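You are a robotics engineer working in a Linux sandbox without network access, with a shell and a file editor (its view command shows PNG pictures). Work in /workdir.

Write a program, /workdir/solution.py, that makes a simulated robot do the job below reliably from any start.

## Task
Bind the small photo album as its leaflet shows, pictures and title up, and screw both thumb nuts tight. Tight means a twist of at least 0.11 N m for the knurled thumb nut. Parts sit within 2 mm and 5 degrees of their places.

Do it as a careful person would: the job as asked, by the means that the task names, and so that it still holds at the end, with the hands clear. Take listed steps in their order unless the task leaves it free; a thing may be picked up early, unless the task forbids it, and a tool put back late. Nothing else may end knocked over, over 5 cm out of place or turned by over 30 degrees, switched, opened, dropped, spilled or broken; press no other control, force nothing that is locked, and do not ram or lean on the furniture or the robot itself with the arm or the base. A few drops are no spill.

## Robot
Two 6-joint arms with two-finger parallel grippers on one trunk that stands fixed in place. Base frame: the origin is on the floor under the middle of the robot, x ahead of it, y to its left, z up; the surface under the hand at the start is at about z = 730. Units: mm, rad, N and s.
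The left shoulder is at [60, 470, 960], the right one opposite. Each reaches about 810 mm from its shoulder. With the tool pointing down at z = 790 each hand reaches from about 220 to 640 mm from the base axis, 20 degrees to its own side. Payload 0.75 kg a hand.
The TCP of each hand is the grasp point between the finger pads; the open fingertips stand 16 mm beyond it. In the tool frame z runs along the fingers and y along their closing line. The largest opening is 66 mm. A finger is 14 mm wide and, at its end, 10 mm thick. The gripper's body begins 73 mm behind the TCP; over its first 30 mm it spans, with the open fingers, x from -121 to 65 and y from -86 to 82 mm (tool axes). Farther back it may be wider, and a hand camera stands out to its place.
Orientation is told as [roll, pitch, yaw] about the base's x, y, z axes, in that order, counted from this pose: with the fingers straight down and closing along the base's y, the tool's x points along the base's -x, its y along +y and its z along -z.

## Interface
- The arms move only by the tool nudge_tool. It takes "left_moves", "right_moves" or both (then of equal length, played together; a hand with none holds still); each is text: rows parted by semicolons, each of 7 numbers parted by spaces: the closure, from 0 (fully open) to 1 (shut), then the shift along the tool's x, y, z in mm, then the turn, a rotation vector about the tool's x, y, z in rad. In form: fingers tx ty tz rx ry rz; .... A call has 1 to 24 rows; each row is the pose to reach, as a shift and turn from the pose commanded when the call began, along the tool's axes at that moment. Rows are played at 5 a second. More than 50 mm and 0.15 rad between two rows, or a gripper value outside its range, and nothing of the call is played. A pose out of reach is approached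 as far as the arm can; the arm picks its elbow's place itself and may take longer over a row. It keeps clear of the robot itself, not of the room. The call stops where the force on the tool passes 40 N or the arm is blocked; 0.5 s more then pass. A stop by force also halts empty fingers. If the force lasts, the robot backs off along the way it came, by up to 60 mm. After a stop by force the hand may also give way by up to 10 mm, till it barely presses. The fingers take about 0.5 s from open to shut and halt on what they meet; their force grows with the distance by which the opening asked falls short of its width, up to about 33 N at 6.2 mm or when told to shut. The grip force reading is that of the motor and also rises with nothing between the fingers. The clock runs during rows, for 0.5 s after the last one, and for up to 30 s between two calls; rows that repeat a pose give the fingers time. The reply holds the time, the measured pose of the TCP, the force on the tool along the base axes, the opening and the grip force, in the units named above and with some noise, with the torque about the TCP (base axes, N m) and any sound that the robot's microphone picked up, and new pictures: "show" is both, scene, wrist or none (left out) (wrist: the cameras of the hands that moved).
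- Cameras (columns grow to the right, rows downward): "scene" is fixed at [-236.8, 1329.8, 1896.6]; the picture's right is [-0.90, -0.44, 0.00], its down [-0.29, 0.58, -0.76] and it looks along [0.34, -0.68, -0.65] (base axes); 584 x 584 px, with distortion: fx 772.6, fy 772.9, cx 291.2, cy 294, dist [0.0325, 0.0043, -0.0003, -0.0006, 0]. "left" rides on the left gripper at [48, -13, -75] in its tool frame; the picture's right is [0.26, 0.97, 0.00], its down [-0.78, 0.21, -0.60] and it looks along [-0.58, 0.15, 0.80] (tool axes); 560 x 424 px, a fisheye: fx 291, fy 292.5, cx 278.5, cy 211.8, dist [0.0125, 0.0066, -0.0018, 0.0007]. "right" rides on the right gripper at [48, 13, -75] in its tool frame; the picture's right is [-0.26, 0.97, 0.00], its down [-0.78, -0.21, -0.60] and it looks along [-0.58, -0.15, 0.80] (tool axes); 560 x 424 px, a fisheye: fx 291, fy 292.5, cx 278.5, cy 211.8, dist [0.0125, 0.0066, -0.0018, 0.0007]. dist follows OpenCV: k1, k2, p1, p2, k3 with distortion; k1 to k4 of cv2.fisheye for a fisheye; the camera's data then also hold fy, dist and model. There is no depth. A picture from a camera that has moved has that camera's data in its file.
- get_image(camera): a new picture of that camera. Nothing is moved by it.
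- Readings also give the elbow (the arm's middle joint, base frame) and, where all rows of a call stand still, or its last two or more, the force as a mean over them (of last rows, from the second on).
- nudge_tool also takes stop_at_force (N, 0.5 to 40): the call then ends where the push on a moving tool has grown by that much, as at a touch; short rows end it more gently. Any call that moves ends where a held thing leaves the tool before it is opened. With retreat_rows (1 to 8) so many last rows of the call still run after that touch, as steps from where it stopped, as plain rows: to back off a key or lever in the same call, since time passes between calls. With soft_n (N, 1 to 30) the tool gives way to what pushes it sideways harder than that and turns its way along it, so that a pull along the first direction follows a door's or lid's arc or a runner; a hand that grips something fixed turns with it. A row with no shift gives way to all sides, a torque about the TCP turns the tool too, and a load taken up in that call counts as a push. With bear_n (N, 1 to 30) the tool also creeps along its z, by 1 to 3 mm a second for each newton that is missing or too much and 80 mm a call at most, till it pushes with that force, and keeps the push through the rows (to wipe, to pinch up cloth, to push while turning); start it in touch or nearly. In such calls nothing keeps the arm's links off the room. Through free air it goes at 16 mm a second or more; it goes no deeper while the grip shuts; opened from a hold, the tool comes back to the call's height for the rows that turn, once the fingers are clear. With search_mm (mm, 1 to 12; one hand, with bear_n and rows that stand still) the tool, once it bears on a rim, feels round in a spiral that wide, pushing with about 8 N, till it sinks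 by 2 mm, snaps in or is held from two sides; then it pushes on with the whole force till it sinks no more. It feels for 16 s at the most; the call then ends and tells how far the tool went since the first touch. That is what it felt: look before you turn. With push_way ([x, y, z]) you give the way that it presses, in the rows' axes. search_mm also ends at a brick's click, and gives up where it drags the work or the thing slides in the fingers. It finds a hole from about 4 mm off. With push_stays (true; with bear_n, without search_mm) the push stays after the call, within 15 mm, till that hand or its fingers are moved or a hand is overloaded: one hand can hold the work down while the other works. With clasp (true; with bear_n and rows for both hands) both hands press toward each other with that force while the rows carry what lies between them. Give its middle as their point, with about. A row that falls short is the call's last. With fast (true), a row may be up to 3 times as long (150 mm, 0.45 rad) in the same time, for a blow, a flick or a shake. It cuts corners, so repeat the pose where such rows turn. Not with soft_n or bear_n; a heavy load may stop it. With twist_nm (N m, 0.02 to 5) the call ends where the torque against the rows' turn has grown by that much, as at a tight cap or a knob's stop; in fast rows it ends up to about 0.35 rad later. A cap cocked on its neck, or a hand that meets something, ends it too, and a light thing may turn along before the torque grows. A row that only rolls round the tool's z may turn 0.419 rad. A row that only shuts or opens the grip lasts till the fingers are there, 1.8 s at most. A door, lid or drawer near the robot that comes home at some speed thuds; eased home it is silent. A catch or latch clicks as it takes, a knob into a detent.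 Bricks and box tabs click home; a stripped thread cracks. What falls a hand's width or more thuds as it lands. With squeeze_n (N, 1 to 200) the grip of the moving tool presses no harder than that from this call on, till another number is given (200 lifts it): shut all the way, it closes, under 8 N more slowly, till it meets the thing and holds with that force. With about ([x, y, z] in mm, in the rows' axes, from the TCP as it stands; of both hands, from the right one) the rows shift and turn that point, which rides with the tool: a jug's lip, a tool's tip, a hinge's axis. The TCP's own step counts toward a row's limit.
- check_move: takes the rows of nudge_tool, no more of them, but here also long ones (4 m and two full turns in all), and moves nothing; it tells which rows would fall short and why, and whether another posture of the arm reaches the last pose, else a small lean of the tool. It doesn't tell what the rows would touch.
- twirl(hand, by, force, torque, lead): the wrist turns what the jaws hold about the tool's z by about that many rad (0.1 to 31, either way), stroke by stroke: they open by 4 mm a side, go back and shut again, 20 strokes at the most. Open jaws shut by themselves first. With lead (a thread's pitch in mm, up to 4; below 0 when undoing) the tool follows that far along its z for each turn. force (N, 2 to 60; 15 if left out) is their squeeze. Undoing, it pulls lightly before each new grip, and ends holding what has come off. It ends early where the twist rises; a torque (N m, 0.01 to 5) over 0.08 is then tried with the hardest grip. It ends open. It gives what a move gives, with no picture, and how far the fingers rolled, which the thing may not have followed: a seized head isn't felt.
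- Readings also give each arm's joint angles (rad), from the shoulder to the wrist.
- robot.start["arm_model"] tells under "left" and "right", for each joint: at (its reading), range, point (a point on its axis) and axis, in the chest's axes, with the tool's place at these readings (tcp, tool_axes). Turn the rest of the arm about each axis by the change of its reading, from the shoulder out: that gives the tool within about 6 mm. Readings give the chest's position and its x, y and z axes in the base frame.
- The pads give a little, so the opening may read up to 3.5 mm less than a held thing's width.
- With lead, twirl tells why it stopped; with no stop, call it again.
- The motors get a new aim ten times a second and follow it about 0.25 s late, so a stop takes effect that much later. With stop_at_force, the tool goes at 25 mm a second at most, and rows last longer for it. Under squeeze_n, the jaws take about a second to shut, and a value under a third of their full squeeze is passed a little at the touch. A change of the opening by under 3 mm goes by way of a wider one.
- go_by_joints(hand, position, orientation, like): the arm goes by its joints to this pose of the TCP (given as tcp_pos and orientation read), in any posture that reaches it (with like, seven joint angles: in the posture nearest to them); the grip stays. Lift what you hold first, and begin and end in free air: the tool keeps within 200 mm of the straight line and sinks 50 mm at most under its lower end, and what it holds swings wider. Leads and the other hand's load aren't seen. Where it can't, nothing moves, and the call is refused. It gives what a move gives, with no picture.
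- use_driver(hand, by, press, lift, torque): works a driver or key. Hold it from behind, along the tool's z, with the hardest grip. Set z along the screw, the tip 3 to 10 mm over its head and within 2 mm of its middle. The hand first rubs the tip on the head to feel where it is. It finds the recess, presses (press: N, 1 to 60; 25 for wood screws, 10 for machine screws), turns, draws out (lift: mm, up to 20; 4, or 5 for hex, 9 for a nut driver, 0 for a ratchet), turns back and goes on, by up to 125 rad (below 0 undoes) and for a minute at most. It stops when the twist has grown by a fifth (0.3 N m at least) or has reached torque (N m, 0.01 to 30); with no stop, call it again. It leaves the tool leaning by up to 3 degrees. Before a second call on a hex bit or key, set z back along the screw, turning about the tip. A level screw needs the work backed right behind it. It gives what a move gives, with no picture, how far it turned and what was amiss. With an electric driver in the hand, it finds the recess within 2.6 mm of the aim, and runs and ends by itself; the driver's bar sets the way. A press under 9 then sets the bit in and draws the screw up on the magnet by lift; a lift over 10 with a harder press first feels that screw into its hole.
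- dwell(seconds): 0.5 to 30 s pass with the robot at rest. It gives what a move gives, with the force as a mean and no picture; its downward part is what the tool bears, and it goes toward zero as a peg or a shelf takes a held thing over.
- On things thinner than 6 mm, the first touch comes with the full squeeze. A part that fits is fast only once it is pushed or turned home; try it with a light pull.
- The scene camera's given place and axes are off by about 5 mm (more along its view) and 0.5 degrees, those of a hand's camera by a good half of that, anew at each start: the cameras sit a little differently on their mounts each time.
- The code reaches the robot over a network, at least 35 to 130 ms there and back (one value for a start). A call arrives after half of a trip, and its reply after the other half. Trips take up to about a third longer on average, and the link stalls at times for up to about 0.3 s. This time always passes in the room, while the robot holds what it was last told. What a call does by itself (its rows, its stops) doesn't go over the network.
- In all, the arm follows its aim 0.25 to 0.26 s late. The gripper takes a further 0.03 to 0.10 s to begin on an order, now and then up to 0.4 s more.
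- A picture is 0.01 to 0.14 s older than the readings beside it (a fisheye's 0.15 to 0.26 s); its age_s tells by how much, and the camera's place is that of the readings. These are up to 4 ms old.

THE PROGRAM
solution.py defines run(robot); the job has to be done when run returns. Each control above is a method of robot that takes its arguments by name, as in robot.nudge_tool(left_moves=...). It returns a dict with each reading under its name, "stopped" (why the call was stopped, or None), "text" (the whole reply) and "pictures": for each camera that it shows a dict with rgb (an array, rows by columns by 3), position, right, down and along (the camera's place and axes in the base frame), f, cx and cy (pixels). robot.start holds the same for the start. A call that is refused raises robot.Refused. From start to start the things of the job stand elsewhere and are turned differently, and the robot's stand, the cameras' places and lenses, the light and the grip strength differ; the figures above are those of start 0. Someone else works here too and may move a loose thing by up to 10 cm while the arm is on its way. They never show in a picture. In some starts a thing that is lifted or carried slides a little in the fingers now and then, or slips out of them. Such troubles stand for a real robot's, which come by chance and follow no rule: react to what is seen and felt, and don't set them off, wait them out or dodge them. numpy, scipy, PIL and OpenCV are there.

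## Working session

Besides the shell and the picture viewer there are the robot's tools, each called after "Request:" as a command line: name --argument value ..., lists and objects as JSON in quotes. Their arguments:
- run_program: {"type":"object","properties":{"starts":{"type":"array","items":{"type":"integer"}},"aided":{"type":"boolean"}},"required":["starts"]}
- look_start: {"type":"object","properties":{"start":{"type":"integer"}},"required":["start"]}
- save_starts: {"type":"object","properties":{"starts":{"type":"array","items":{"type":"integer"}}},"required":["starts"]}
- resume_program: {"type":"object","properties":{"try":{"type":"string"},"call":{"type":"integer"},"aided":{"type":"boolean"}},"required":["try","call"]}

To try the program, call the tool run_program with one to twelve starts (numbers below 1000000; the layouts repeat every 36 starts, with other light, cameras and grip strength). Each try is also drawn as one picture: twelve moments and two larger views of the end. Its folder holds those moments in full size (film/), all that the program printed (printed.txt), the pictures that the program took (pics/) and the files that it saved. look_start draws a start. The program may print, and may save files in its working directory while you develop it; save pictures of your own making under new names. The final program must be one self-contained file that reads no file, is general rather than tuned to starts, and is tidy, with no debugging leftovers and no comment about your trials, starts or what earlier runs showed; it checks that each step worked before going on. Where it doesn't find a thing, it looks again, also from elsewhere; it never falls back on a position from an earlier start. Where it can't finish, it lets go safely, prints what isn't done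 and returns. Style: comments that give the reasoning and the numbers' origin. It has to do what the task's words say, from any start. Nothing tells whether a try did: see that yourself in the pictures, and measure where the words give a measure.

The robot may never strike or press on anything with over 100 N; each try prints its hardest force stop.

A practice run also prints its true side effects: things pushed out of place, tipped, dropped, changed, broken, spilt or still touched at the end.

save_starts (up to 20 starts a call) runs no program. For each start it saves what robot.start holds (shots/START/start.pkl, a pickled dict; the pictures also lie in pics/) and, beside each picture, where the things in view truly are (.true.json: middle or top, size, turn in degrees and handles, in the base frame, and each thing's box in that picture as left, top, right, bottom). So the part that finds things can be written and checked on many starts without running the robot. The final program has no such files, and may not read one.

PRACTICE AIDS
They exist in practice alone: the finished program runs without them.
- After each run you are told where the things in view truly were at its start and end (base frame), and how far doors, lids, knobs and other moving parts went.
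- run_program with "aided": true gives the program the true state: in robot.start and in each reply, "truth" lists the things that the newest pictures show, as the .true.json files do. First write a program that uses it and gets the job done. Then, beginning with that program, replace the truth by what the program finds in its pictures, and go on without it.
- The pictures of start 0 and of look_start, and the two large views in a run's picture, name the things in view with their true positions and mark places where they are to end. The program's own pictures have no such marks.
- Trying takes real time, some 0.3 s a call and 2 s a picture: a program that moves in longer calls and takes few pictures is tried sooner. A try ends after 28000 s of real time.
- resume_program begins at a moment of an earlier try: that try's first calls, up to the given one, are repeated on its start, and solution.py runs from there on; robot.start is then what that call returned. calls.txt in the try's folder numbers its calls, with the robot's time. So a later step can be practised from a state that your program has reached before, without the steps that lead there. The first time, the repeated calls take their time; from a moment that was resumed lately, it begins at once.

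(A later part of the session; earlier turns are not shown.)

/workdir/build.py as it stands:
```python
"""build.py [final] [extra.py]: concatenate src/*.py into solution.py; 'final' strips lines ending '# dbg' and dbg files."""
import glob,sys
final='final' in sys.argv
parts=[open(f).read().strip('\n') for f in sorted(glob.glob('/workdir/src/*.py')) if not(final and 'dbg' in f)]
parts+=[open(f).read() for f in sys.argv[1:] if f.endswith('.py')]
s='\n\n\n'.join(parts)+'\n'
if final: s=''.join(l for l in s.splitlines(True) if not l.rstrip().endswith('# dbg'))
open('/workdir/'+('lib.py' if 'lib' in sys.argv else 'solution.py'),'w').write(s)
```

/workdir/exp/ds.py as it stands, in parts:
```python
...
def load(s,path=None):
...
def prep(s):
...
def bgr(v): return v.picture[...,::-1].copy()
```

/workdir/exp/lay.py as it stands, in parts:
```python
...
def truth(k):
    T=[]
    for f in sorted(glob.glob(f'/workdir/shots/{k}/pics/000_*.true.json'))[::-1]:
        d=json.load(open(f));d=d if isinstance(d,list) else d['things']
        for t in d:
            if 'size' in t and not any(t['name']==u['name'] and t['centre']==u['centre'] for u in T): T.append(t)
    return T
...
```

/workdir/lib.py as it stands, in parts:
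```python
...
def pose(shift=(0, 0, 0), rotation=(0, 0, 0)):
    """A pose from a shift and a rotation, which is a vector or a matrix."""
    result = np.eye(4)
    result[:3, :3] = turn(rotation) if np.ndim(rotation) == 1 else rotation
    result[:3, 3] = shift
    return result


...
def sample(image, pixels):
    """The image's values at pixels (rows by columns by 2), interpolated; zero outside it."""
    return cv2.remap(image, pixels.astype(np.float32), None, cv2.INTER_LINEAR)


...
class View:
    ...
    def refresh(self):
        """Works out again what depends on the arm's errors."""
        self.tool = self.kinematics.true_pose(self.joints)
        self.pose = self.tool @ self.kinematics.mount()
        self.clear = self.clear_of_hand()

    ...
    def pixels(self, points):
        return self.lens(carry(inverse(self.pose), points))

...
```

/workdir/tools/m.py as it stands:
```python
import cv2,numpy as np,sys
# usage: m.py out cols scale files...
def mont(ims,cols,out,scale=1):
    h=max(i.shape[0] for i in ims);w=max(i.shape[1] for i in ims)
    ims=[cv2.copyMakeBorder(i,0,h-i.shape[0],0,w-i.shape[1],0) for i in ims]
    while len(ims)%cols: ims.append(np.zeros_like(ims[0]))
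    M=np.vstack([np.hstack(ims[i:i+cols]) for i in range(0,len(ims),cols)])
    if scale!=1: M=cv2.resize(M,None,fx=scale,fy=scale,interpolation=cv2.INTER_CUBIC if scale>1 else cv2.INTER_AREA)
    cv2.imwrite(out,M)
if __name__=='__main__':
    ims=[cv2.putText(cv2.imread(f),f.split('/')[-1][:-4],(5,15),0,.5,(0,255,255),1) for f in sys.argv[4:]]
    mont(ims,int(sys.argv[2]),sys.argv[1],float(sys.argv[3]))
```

```bash
cd /workdir
cat > exp/t11.py <<'E'
from ds import *
sys.path.insert(0,'/workdir/exp');from lay import truth
def cal(s):
    K,V,T,MI=prep(s);E,pl=pickle.load(open(f'/workdir/exp/cal{s}.pkl','rb'))
    for h in K:
        K[h].errors=E[h]
        for v in V[h]: v.refresh()
    return K,V,T,pl
def closeup(V,c,n=2,r=130):
    vs=[v for h in V for v in V[h] if sample(v.clear,v.pixels(np.array([[c]],float)))[0,0]>0]
    vs.sort(key=lambda v:np.linalg.norm(v.pose[:3,3]-c));o=[]
    for v in vs[:1]+vs[2:3]:
        u=v.pixels(np.array(c,float));d=np.linalg.norm(v.pose[:3,3]-c);w=int(r*291/d)
        o.append(cv2.resize(cv2.getRectSubPix(bgr(v),(2*w,2*w),tuple(map(float,u))),(420,420),interpolation=cv2.INTER_CUBIC))
    return o
if __name__=='__main__':
    o=[]
    for s,names in[(24,['blue','nut']),(28,['spacer']),(23,['green']),(7,['front']),(35,['yellow'])]:
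        K,V,T,pl=cal(s)
        for n in names:
            t=max((t for t in T if n in t['name'] and 'rest' not in t['name']),key=lambda t:t['tilt']);print(s,t);o+=closeup(V,t['centre'],r=60 if n=='nut' else 130)
    mont(o,4,'/workdir/view/a.png')
E
cd exp && python3 t11.py
```

```text
24 {'name': 'blue album page', 'centre': [529.0, 238.0, 744.0], 'size': [170.0, 58.0, 5.0], 'yaw': 90.0, 'tilt': 4, 'foot_top_z': [735.0, 753.0]}
24 {'name': 'knurled thumb nut', 'centre': [299.0, -127.0, 738.0], 'size': [17.0, 17.0, 13.0], 'yaw': -31.0, 'tilt': 87, 'foot_top_z': [729.0, 747.0]}
28 {'name': 'album spacer', 'centre': [544.0, 355.0, 741.0], 'size': [170.0, 15.0, 3.0], 'yaw': -112.0, 'tilt': 60, 'foot_top_z': [730.0, 751.0]}
23 {'name': 'green album page', 'centre': [625.0, -225.0, 747.0], 'size': [170.0, 58.0, 5.0], 'yaw': 96.0, 'tilt': 21, 'foot_top_z': [730.0, 763.0]}Traceback (most recent call last):
  File "/workdir/exp/t11.py", line 21, in <module>
    t=max((t for t in T if n in t['name'] and 'rest' not in t['name']),key=lambda t:t['tilt']);print(s,t);o+=closeup(V,t['centre'],r=60 if n=='nut' else 130)
  File "/workdir/exp/t11.py", line 21, in <lambda>
    t=max((t for t in T if n in t['name'] and 'rest' not in t['name']),key=lambda t:t['tilt']);print(s,t);o+=closeup(V,t['centre'],r=60 if n=='nut' else 130)
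                                                                                    ~^^^^^^^^
KeyError: 'tilt'
```

View /workdir/view/a.png

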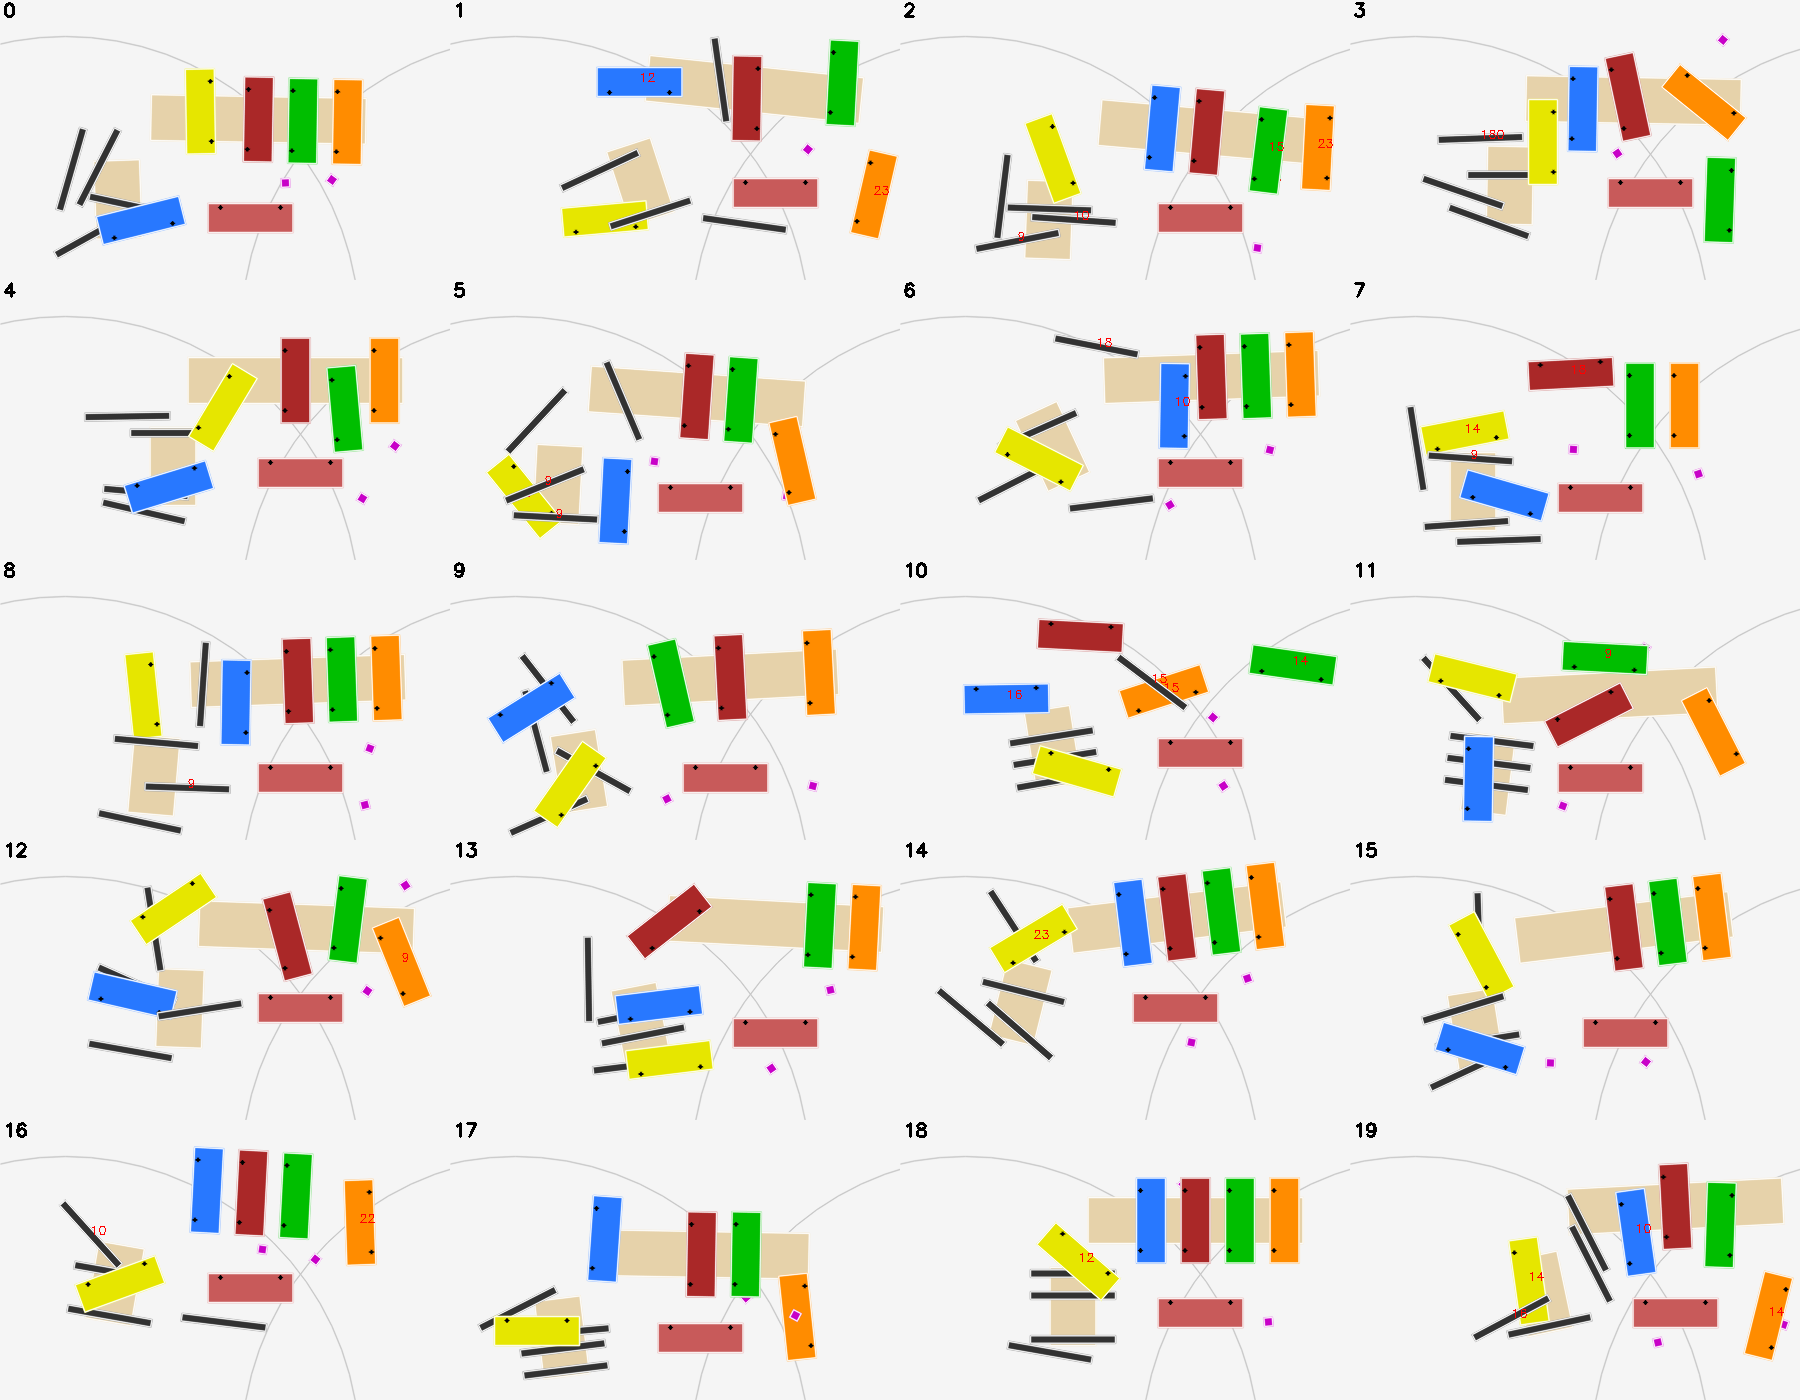

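```bash
cd /workdir && wc -l src/*.py exp/*.py && cat src/a_geometry.py src/b_kinematics.py
```

```text
    80 src/a_geometry.py
   108 src/b_kinematics.py
   187 src/c_camera.py
    82 src/d_shapes.py
   212 src/e_fitting.py
    67 src/f_calibration.py
   169 src/g_arm.py
    71 src/y_dbg.py
    64 exp/ba.py
    35 exp/base.py
    18 exp/cam.py
    36 exp/ds.py
    30 exp/fing.py
    46 exp/fing2.py
    47 exp/fing3.py
    25 exp/fr.py
     6 exp/fr2.py
    10 exp/fr3.py
    54 exp/kfit.py
    28 exp/kfit2.py
    30 exp/kin.py
    25 exp/lay.py
    28 exp/t1.py
    15 exp/t10.py
    22 exp/t11.py
    17 exp/t2.py
    24 exp/t3.py
    11 exp/t4.py
    15 exp/t5.py
    34 exp/t6.py
    38 exp/t7.py
    12 exp/t8.py
    22 exp/t9.py
    33 exp/x1.py
    44 exp/x2.py
    56 exp/x3.py
    71 exp/x4.py
    43 exp/x5.py
  1915 total
"""Bind the small photo album: stack its leaves on the two posts and tighten both thumb nuts.

The arms' readings are some millimetres and degrees off, and a hole clears a post by about half a
millimetre. So the program first learns the arms' errors from the hand cameras' pictures of the
parts, then measures every part on the table, in the hand and on the stack by fitting its known
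edges to a picture. Units are mm, rad and N; a pose is a 4 x 4 matrix in the base frame.
"""
import functools
import itertools

import cv2
import numpy as np
from scipy.spatial.transform import Rotation


# ------------------------------------------------------------------------------------ geometry

def turn(vector):
    """The rotation matrix of a rotation vector."""
    return cv2.Rodrigues(np.array(vector, float))[0]


def turn_of(matrix):
    """The rotation vector of a rotation matrix."""
    return Rotation.from_matrix(matrix).as_rotvec()


def pose(shift=(0, 0, 0), rotation=(0, 0, 0)):
    """A pose from a shift and a rotation, which is a vector or a matrix."""
    result = np.eye(4)
    result[:3, :3] = turn(rotation) if np.ndim(rotation) == 1 else rotation
    result[:3, 3] = shift
    return result


def inverse(place):
    return pose(-place[:3, 3] @ place[:3, :3], place[:3, :3].T)


def carry(place, points):
    """Points given in a pose's own axes, in the axes that the pose is given in."""
    return np.asarray(points, float) @ place[:3, :3].T + place[:3, 3]


def step_between(start, end):
    """Shift and turn (six numbers) from one pose to another, along the axes of the first."""
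    relative = inverse(start) @ end
    return np.r_[relative[:3, 3], turn_of(relative[:3, :3])]


def stepped(place, step):
    return place @ pose(step[:3], step[3:])


def raised(place, height):
    return pose((0, 0, height)) @ place


def flat_pose(x, y, z, yaw):
    return pose((x, y, z), (0, 0, yaw))


def yaw_of(place):
    return np.arctan2(place[1, 0], place[0, 0])


def lean_of(place):
    """The angle between a pose's z axis and the vertical, whichever way it points."""
    return np.arccos(min(1.0, abs(place[2, 2])))


def spread(*sigmas):
    """A covariance from standard deviations."""
    return np.diag(np.square(np.array(sigmas, float)))


def grid(xs, ys, z=0.0):
    """All points (x, y, z) of a level grid, as an array of rows (y) by columns (x) by 3."""
    x, y = np.meshgrid(xs, ys)
    return np.dstack([x, y, np.full(x.shape, float(z))])
# ---------------------------------------------------------------------------------- kinematics

JOINTS = [0, 1, 3, 4, 5, 6]                 # the third of the seven readings is no real joint
FINGERS_DOWN = np.diag([-1.0, 1.0, -1.0])   # the tool's axes at roll = pitch = yaw = 0
WRIST_TO_TCP = 200.0
NEAREST, FARTHEST = 200.0, 588.0            # the wrist's distance from the shoulder; stretched: 610

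# The hand cameras' nominal places on the tool, from the robot's description.
CAMERA_MOUNT = {"left": pose((48, -13, -75), (-0.5435, -0.4184, 1.265)),
                "right": pose((48, 13, -75), (-0.4489, -0.5823, 1.760))}

# An arm's errors: six joint offsets (rad), the bend of the four loaded joints under the arm's
# weight (rad at a lever of 300 mm), and the camera's shift and turn on its mount. The spreads
# follow the description: joints off by degrees, the camera by some 3 mm and 0.3 degrees.
ERROR_USUAL = np.r_[np.zeros(6), -0.0015, 0.01, -0.007, -0.005, np.zeros(6)]
ERROR_SIGMA = np.r_[0.02, 0.02, 0.02, 0.04, 0.03, 0.04, [0.004] * 4, 3, 3, 4, [0.003] * 3]


class Kinematics:
    """Turns joint readings into poses and back, as read or with the arm's errors taken out."""

    def __init__(self, start, side):
        model = start["arm_model"][side]
        chest = np.round(start["chest position"])
        self.side = side
        self.at = np.array(model["at"])[JOINTS]
        self.limits = np.array(model["range"])[JOINTS]
        self.points = np.array(model["point"])[JOINTS] + chest
        axes = np.array(model["axis"])[JOINTS]
        self.axes = axes / np.linalg.norm(axes, axis=1, keepdims=True)
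        self.tool = pose(model["tcp"] + chest, turn_of(np.transpose(model["tool_axes"])))
        self.shoulder = self.points[1]
        self.errors = ERROR_USUAL.copy()

    def chain(self, joints):
        """The tool's pose as the robot would read it, and each joint's axis and point."""
        place, axes, points = np.eye(4), np.empty((6, 3)), np.empty((6, 3))
        for i in range(6):
            axes[i], points[i] = place[:3, :3] @ self.axes[i], carry(place, self.points[i])
            rotation = turn(self.axes[i] * (joints[i] - self.at[i]))
            place = place @ pose(self.points[i] - rotation @ self.points[i], rotation)
        return place @ self.tool, axes, points

    def read_pose(self, joints):
        return self.chain(joints)[0]

    def jacobian(self, joints):
        """How the tool shifts and turns along the base's axes with each joint."""
        tool, axes, points = self.chain(joints)
        return tool, np.hstack([np.cross(axes, tool[:3, 3] - points), axes]).T

    def joints_for_reading(self, place, seed):
        """The joints nearest to the seed that read as this pose; None if it is out of reach."""
        joints = np.array(seed, float)
        for _ in range(30):
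            tool, jacobian = self.jacobian(joints)
            miss = np.r_[place[:3, 3] - tool[:3, 3], turn_of(place[:3, :3] @ tool[:3, :3].T)]
            step = np.linalg.lstsq(jacobian, miss, rcond=None)[0]
            joints += step * min(1.0, 0.4 / max(abs(step).max(), 1e-9))
            if abs(step).max() < 1e-5:
                return joints
        return None

    def joints_for(self, place):
        """The readings at which the tool truly stands at a pose; None if the arm can't take it."""
        def bearing(tool):
            wrist = carry(tool, (0, 0, -WRIST_TO_TCP)) - self.shoulder
            return np.arctan2(wrist[1], wrist[0]), np.linalg.norm(wrist)

        azimuth, distance = bearing(place)
        if not NEAREST < distance < FARTHEST:
            return None
        swing = azimuth - bearing(self.tool)[0]
        joints = np.array([self.at[0] + swing * self.axes[0, 2], 0.4, 1.2, 0, 1.5, self.at[5]])
        joints[5] += (yaw_of(place) - yaw_of(self.tool) - swing) * np.sign(self.axes[5, 2])
        joints = self.joints_for_reading(place, joints)
        if joints is None:
            return None
        joints -= self.slack(joints, self.errors)
        joints[5] = (joints[5] + np.pi) % (2 * np.pi) - np.pi
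        room = np.minimum(joints - self.limits[:, 0], self.limits[:, 1] - joints).min()
        return joints if room > 0.08 and joints[4] > 0.35 else None     # a straight wrist locks

    def slack(self, joints, errors):
        """By how much each joint truly stands beyond its reading."""
        tool, axes, points = self.chain(joints)

        def lever(joint, weight_at):
            arm = weight_at - points[joint]
            return (arm[0] * axes[joint, 1] - arm[1] * axes[joint, 0]) / 300

        hand, wrist = tool[:3, 3], points[4]
        load = [1.2 * lever(1, points[2]) + (lever(1, wrist) + lever(1, hand)) / 2,
                (lever(2, wrist) + lever(2, hand)) / 2, lever(3, hand), lever(4, hand)]
        return errors[:6] + np.r_[0, errors[6:10] * load, 0]

    def true_pose(self, joints, errors=None):
        errors = self.errors if errors is None else errors
        return self.read_pose(joints + self.slack(joints, errors))

    def mount(self, errors=None):
        """The camera's pose in the tool's axes."""
        errors = self.errors if errors is None else errors
        nominal = CAMERA_MOUNT[self.side]
        return pose(nominal[:3, 3] + errors[10:13], nominal[:3, :3] @ turn(errors[13:]))

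    def camera_pose(self, joints, errors=None):
        return self.true_pose(joints, errors) @ self.mount(errors)
```

```bash
cd /workdir && cat src/c_camera.py src/d_shapes.py
```

```text
# ------------------------------------------------------------------------------------ pictures

FULL_OPENING = 66.0
FINGERTIP = 16.0        # the fingertips stand this far beyond the TCP

# Each material's colour as (ln R/G, ln B/G), from its palest, under glare, to its deepest.
# The table's wood is the reference for a camera's colour cast.
TABLE_COLOUR = np.array([0.29, -0.31])
COLOURS = {"table": ((0.21, -0.17), (0.35, -0.42)), "pine": ((0.13, -0.17), (0.26, -0.44)),
           "pink": ((0.28, 0.06), (0.34, 0.07)), "grey": ((0.03, 0.04), (0.05, -0.01)),
           "brown": ((0.44, -0.16), (0.68, -0.48)), "orange": ((0.46, -0.50), (0.56, -0.62)),
           "yellow": ((0.13, -0.64), (0.16, -0.85)), "brass": ((0.22, -0.66), (0.30, -0.95)),
           "green": ((-0.18, -0.30), (-0.32, -0.50)), "blue": ((-0.14, 0.19), (-0.28, 0.33))}


def colour_table():
    """For each material, its likelihood over colours from -1.28 to 1.27 by 0.01."""
    span = np.arange(-128, 128) / 100
    chroma, likes = grid(span, span)[..., :2], {}
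    for name, (pale, deep) in COLOURS.items():
        way = np.subtract(deep, pale)
        off = chroma - pale - np.clip((chroma - pale) @ way / (way @ way), 0, 1)[..., None] * way
        likes[name] = (1 + (off ** 2).sum(2) / 0.07 ** 2) ** -4
    total = sum(likes.values()) + 0.01
    table = {name: like / total for name, like in likes.items()}
    table["bare"] = table["table"] + table["pine"] + table["pink"]
    # In shade the yellow page comes close to brass, and polished brass close to yellow.
    table["yellow"], table["brass"] = (table["yellow"] + table["brass"] / 2,
                                       table["brass"] + table["yellow"] / 2)
    return {name: np.float32(like) for name, like in table.items()}


COLOUR_TABLE = colour_table()


def finger_outline(opening, side):
    """The tip's two corners and the edges that run up from them, in the tool's axes.

    These are the lines of a finger that the hand's camera sees against the background.
    """
    inner = side * opening / 2
    return (np.array([8.69, inner + side * 0.11, 16.79]), np.array([0.19, side * 0.49, -1]),
            np.array([-1.36, inner - side * 0.12, 16.03]), np.array([-0.35, side * 0.09, -1]))


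def sample(image, pixels):
    """The image's values at pixels (rows by columns by 2), interpolated; zero outside it."""
    return cv2.remap(image, pixels.astype(np.float32), None, cv2.INTER_LINEAR)


def chroma_of(rgb):
    logs = np.log(rgb + 4)
    return np.dstack([logs[..., 0] - logs[..., 1], logs[..., 2] - logs[..., 1]])


class View:
    """A picture of a hand's camera, with the joint readings at which it was taken."""

    def __init__(self, kinematics, picture, joints, opening):
        self.kinematics, self.joints, self.opening = kinematics, joints, opening
        self.picture = picture["rgb"]
        self.focal = np.array([picture["f"], picture["fy"]])
        self.centre = np.array([picture["cx"], picture["cy"]])
        self.distortion = np.array(picture["dist"])
        self.chroma, self.level = None, 100.0
        self.refresh()

    def refresh(self):
        """Works out again what depends on the arm's errors."""
        self.tool = self.kinematics.true_pose(self.joints)
        self.pose = self.tool @ self.kinematics.mount()
        self.clear = self.clear_of_hand()

    @property
    @functools.lru_cache(maxsize=6)
    def rgb(self):
        return cv2.GaussianBlur(self.picture.astype(np.float32), (0, 0), 0.7)

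    def lens(self, points):
        """Pixels of points that are given in the camera's axes."""
        radius = np.hypot(points[..., 0], points[..., 1]) + 1e-9
        angle = np.minimum(np.arctan2(radius, points[..., 2]), 1.4)
        bent = angle * np.polyval(np.r_[self.distortion[::-1], 1], angle * angle)
        return points[..., :2] * (bent / radius)[..., None] * self.focal + self.centre

    def pixels(self, points):
        return self.lens(carry(inverse(self.pose), points))

    def clear_of_hand(self):
        """1 where the picture shows the room, 0 at the fingers and the lens's dark corners."""
        height, width = self.picture.shape[:2]
        clear = np.zeros((height, width), np.uint8)
        cv2.circle(clear, (width // 2, height // 2), 305, 1, -1)
        clear[:2] = clear[-45:] = clear[:, :2] = clear[:, -2:] = 0
        from_tool = inverse(self.kinematics.mount())
        for side in (1, -1):
            near, up_near, far, up_far = finger_outline(self.opening, side)
            inner = side * self.opening / 2
            blade = [corner + up * rise for rise in (0, 15, 30, 45, 60, 80)
                     for corner, up in ((near, up_near), (far, up_far))]
            blade += [near + (0.19 * rise, 0, -rise) for rise in (30, 60)]
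            blade += [near + (0.05 * rise, side * 0.56 * rise, -rise) for rise in (30, 60)]
            bracket = [(x, inner + side * y, z) for x in (-5, 19) for y in (0, 38)
                       for z in (-27, -75)]
            for solid in (blade, bracket):
                outline = cv2.convexHull(np.int32(self.lens(carry(from_tool, solid)).round()))
                cv2.fillConvexPoly(clear, outline, 0)
                cv2.polylines(clear, [outline], True, 0, 5)
        return clear

    def balance(self, cast):
        """Takes the camera's colour cast out, and gauges the exposure by the wood in view."""
        rgb = self.rgb
        self.chroma = np.uint8(np.clip((chroma_of(rgb) - np.float32(cast)) * 100 + 128.5, 0, 255))
        light, clear = rgb.mean(2), self.clear > 0
        wood = np.r_[light[clear & (self.colour("table") > 0.6)],
                     light[clear & (self.colour("pine") > 0.6)] / 1.3]
        self.level = np.median(wood) if len(wood) > 2000 else 100.0

    def colour(self, name):
        """For each pixel, how likely it is to show this material."""
        like = COLOUR_TABLE[name][self.chroma[..., 1], self.chroma[..., 0]]
        if name == "grey":
            like *= np.clip((1.0 - self.rgb.mean(2) / self.level) / 0.25, 0, 1)
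        if name == "brass":     # a lamp's reflection in it is overexposed
            red, green, blue = cv2.split(self.picture)
            like[(red > 245) & (green > 215) & (blue < 225)] = 1
        return like


def colour_cast(views):
    """A camera's colour cast: how far the commonest wood-like colour is from the table's."""
    chroma = np.vstack([chroma_of(view.rgb)[::4, ::4][view.clear[::4, ::4] > 0] for view in views])
    middle = TABLE_COLOUR
    for radius in (0.2, 0.15, 0.1, 0.07, 0.07, 0.07):
        middle = chroma[np.linalg.norm(chroma - middle, axis=1) < radius].mean(0)
    return middle - TABLE_COLOUR


def calibrate_mount(views):
    """Finds the camera's place on the tool from the open fingers' outline.

    The fingers stay put in the pictures while the room changes, so the pictures' mean shows them
    dark on an even ground. Returns the mount's six errors and their information matrix.
    """
    view, kinematics = views[0], views[0].kinematics
    mean = cv2.GaussianBlur(np.mean([v.picture.mean(2) for v in views], 0), (0, 0), 0.7)
    points, along = [], []
    for side in (1, -1):
        near, up_near, far, up_far = finger_outline(FULL_OPENING, side)
        for start, way, steps in ((far, up_far, np.linspace(3, 22, 14)),
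                                  (near, up_near, np.linspace(3, 22, 14)),
                                  (near, far - near, (0.3, 0.5, 0.7))):
            points += [start + way * step for step in steps]
            along += [way * (side if way is up_near else -side)] * len(steps)
    points, along = np.array(points), np.array(along)

    def shown(mount_errors, spots):
        return view.lens(carry(inverse(kinematics.mount(np.r_[np.zeros(10), mount_errors])), spots))

    errors, prior = np.zeros(6), np.diag(ERROR_SIGMA[10:] ** -2.0)
    for reach in (24, 16, 10, 5, 3, 3):
        pixels = shown(errors, points)
        outward = (shown(errors, points + 0.01 * along) - pixels)[:, ::-1] * (1, -1)
        outward /= np.linalg.norm(outward, axis=1, keepdims=True)
        offsets = np.arange(-reach - 1, reach + 1.1, 0.5)
        light = sample(np.float32(mean), pixels[:, None] + offsets[:, None] * outward[:, None])
        rise = light[:, 2:] - light[:, :-2]
        edge = offsets[1:-1][0] + 0.5 * peak_places(rise, np.argmax(rise[:, 1:-1], 1) + 1)
        slopes = np.column_stack([((shown(errors + d, points) - pixels) * outward).sum(1) / 1e-4
                                  for d in np.eye(6) * 1e-4])
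        step = np.zeros(6)
        for _ in range(4):
            weight = 3 / (1 + ((edge - slopes @ step) / max(0.5, reach / 4)) ** 2)
            information = slopes.T @ (slopes * weight[:, None]) + prior
            step = np.linalg.solve(information, slopes.T @ (weight * edge) - prior @ errors)
        errors += step
    return errors, information


def peak_places(curves, peaks):
    """Where the curves (rows) peak, between their samples, given one inner sample for each."""
    rows = np.arange(len(curves)).reshape((-1,) + (1,) * (peaks.ndim - 1))
    before, top, after = (curves[rows, peaks + k] for k in (-1, 0, 1))
    return peaks + np.clip(0.5 * (before - after) / np.minimum(before - 2 * top + after, -1e-6),
                           -0.5, 0.5)
# ------------------------------------------------------------------------------ the parts' shapes

# A part's origin is the middle of its underside. For the leaves x runs along the length, and +y
# is the side of the holes. The sizes were measured on the parts.
TABLE, JIG_TOP = 730.0, 744.0
LENGTH, LEAF_WIDTH, SPACER_WIDTH = 170.0, 58.0, 15.0
HOLE_X, HOLE_Y, HOLE_RADIUS = 60.0, 21.5, 3.0
PAGE_BOARD, PAGE_PHOTOS, SPACER, COVER = 2.0, 5.0, 3.0, 4.0     # heights
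POST_TOP = 36.0                                                 # over the back cover's underside
NUT_RADIUS, NUT_HEIGHT, NUT_HEAD = 8.5, 13.0, 12.0

# What an edge looks like: the part's colour ends, white begins, or a thin bright line.
OUTLINE, WHITE, LINE = range(3)


def rectangle(x0, x1, y0, y1, z, look, wall=0.0, step=4.0, inward=False):
    """Edge points as rows of place (3), outward direction (2), look and the wall's height."""
    rows = []
    for start, end, outward in (((x0, y0), (x1, y0), (0, -1)), ((x0, y1), (x1, y1), (0, 1)),
                                ((x0, y0), (x0, y1), (-1, 0)), ((x1, y0), (x1, y1), (1, 0))):
        length = np.hypot(*np.subtract(end, start))
        count = max(5, int(length / step))
        for share in np.linspace(2.5 / length, 1 - 2.5 / length, count):
            spot = np.add(start, np.subtract(end, start) * share)
            rows.append([*spot, z, *np.multiply(outward, -1 if inward else 1), look, wall])
    return rows


def circle(x, y, z, radius, wall, count, hole):
    ways = [(np.cos(a), np.sin(a)) for a in np.arange(count) * 2 * np.pi / count]
    sign = -1 if hole else 1
    return [[x + radius * c, y + radius * s, z, sign * c, sign * s, OUTLINE, wall] for c, s in ways]


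def holes(y, thickness):
    return [row for x in (-HOLE_X, HOLE_X)
            for row in circle(x, y, thickness, HOLE_RADIUS, thickness, 10, True)]


class Shape:
    """What is known of a kind of part: its size, its colour and the edges that show."""

    def __init__(self, name, colour, width, thickness, edges, hole_y=HOLE_Y, length=LENGTH):
        self.name, self.colour, self.hole_y = name, colour, hole_y
        self.length, self.width, self.thickness = length, width, thickness
        self.is_page = name.endswith("page")
        self.height = PAGE_PHOTOS if self.is_page else thickness
        edges = np.array(edges, float)
        self.points, self.looks, self.walls = edges[:, :3], edges[:, 5], edges[:, 6]
        self.outward = np.column_stack([edges[:, 3:5], np.zeros(len(edges))])
        self.along = np.cross((0, 0, 1), self.outward)

    def cloud(self, step=4.0, margin=0.0):
        """Points that cover the part's underside."""
        spans = [np.linspace(-size / 2 - margin, size / 2 + margin, int(size / step) + 2)
                 for size in (self.length, self.width)]
        return grid(*spans).reshape(-1, 3)


def board_outline(width, thickness):
    return rectangle(-LENGTH / 2, LENGTH / 2, -width / 2, width / 2, thickness, OUTLINE, thickness)


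def page_shape(colour):
    photos = [row for x in (-54, 0, 54) for row in
              rectangle(x - 25.5, x + 25.5, -25.4, 7.6, PAGE_PHOTOS, WHITE, step=6, inward=True)]
    return Shape(colour + " page", colour, LEAF_WIDTH, PAGE_BOARD,
                 board_outline(LEAF_WIDTH, PAGE_BOARD) + photos + holes(HOLE_Y, PAGE_BOARD))


PAGES = [page_shape(colour) for colour in ("blue", "orange", "yellow", "green")]
BACK_COVER = Shape("back cover", "brown", LEAF_WIDTH, COVER, board_outline(LEAF_WIDTH, COVER))
FRONT_COVER = Shape("front cover", "brown", LEAF_WIDTH, COVER,
                    board_outline(LEAF_WIDTH, COVER) + holes(HOLE_Y, COVER)
                    + rectangle(-54, 54, -20.7, 2.0, COVER, LINE))
SPACER_STRIP = Shape("spacer", "grey", SPACER_WIDTH, SPACER,
                     board_outline(SPACER_WIDTH, SPACER) + holes(0, SPACER), hole_y=0.0)
NUT = Shape("thumb nut", "brass", 2 * NUT_RADIUS, NUT_HEIGHT,
            circle(0, 0, NUT_HEIGHT, NUT_RADIUS, NUT_HEAD, 32, False), length=2 * NUT_RADIUS)

# The leaflet's order, from the back cover up.
LEAVES = [shape for page in PAGES for shape in (page, SPACER_STRIP)] + [FRONT_COVER]
```

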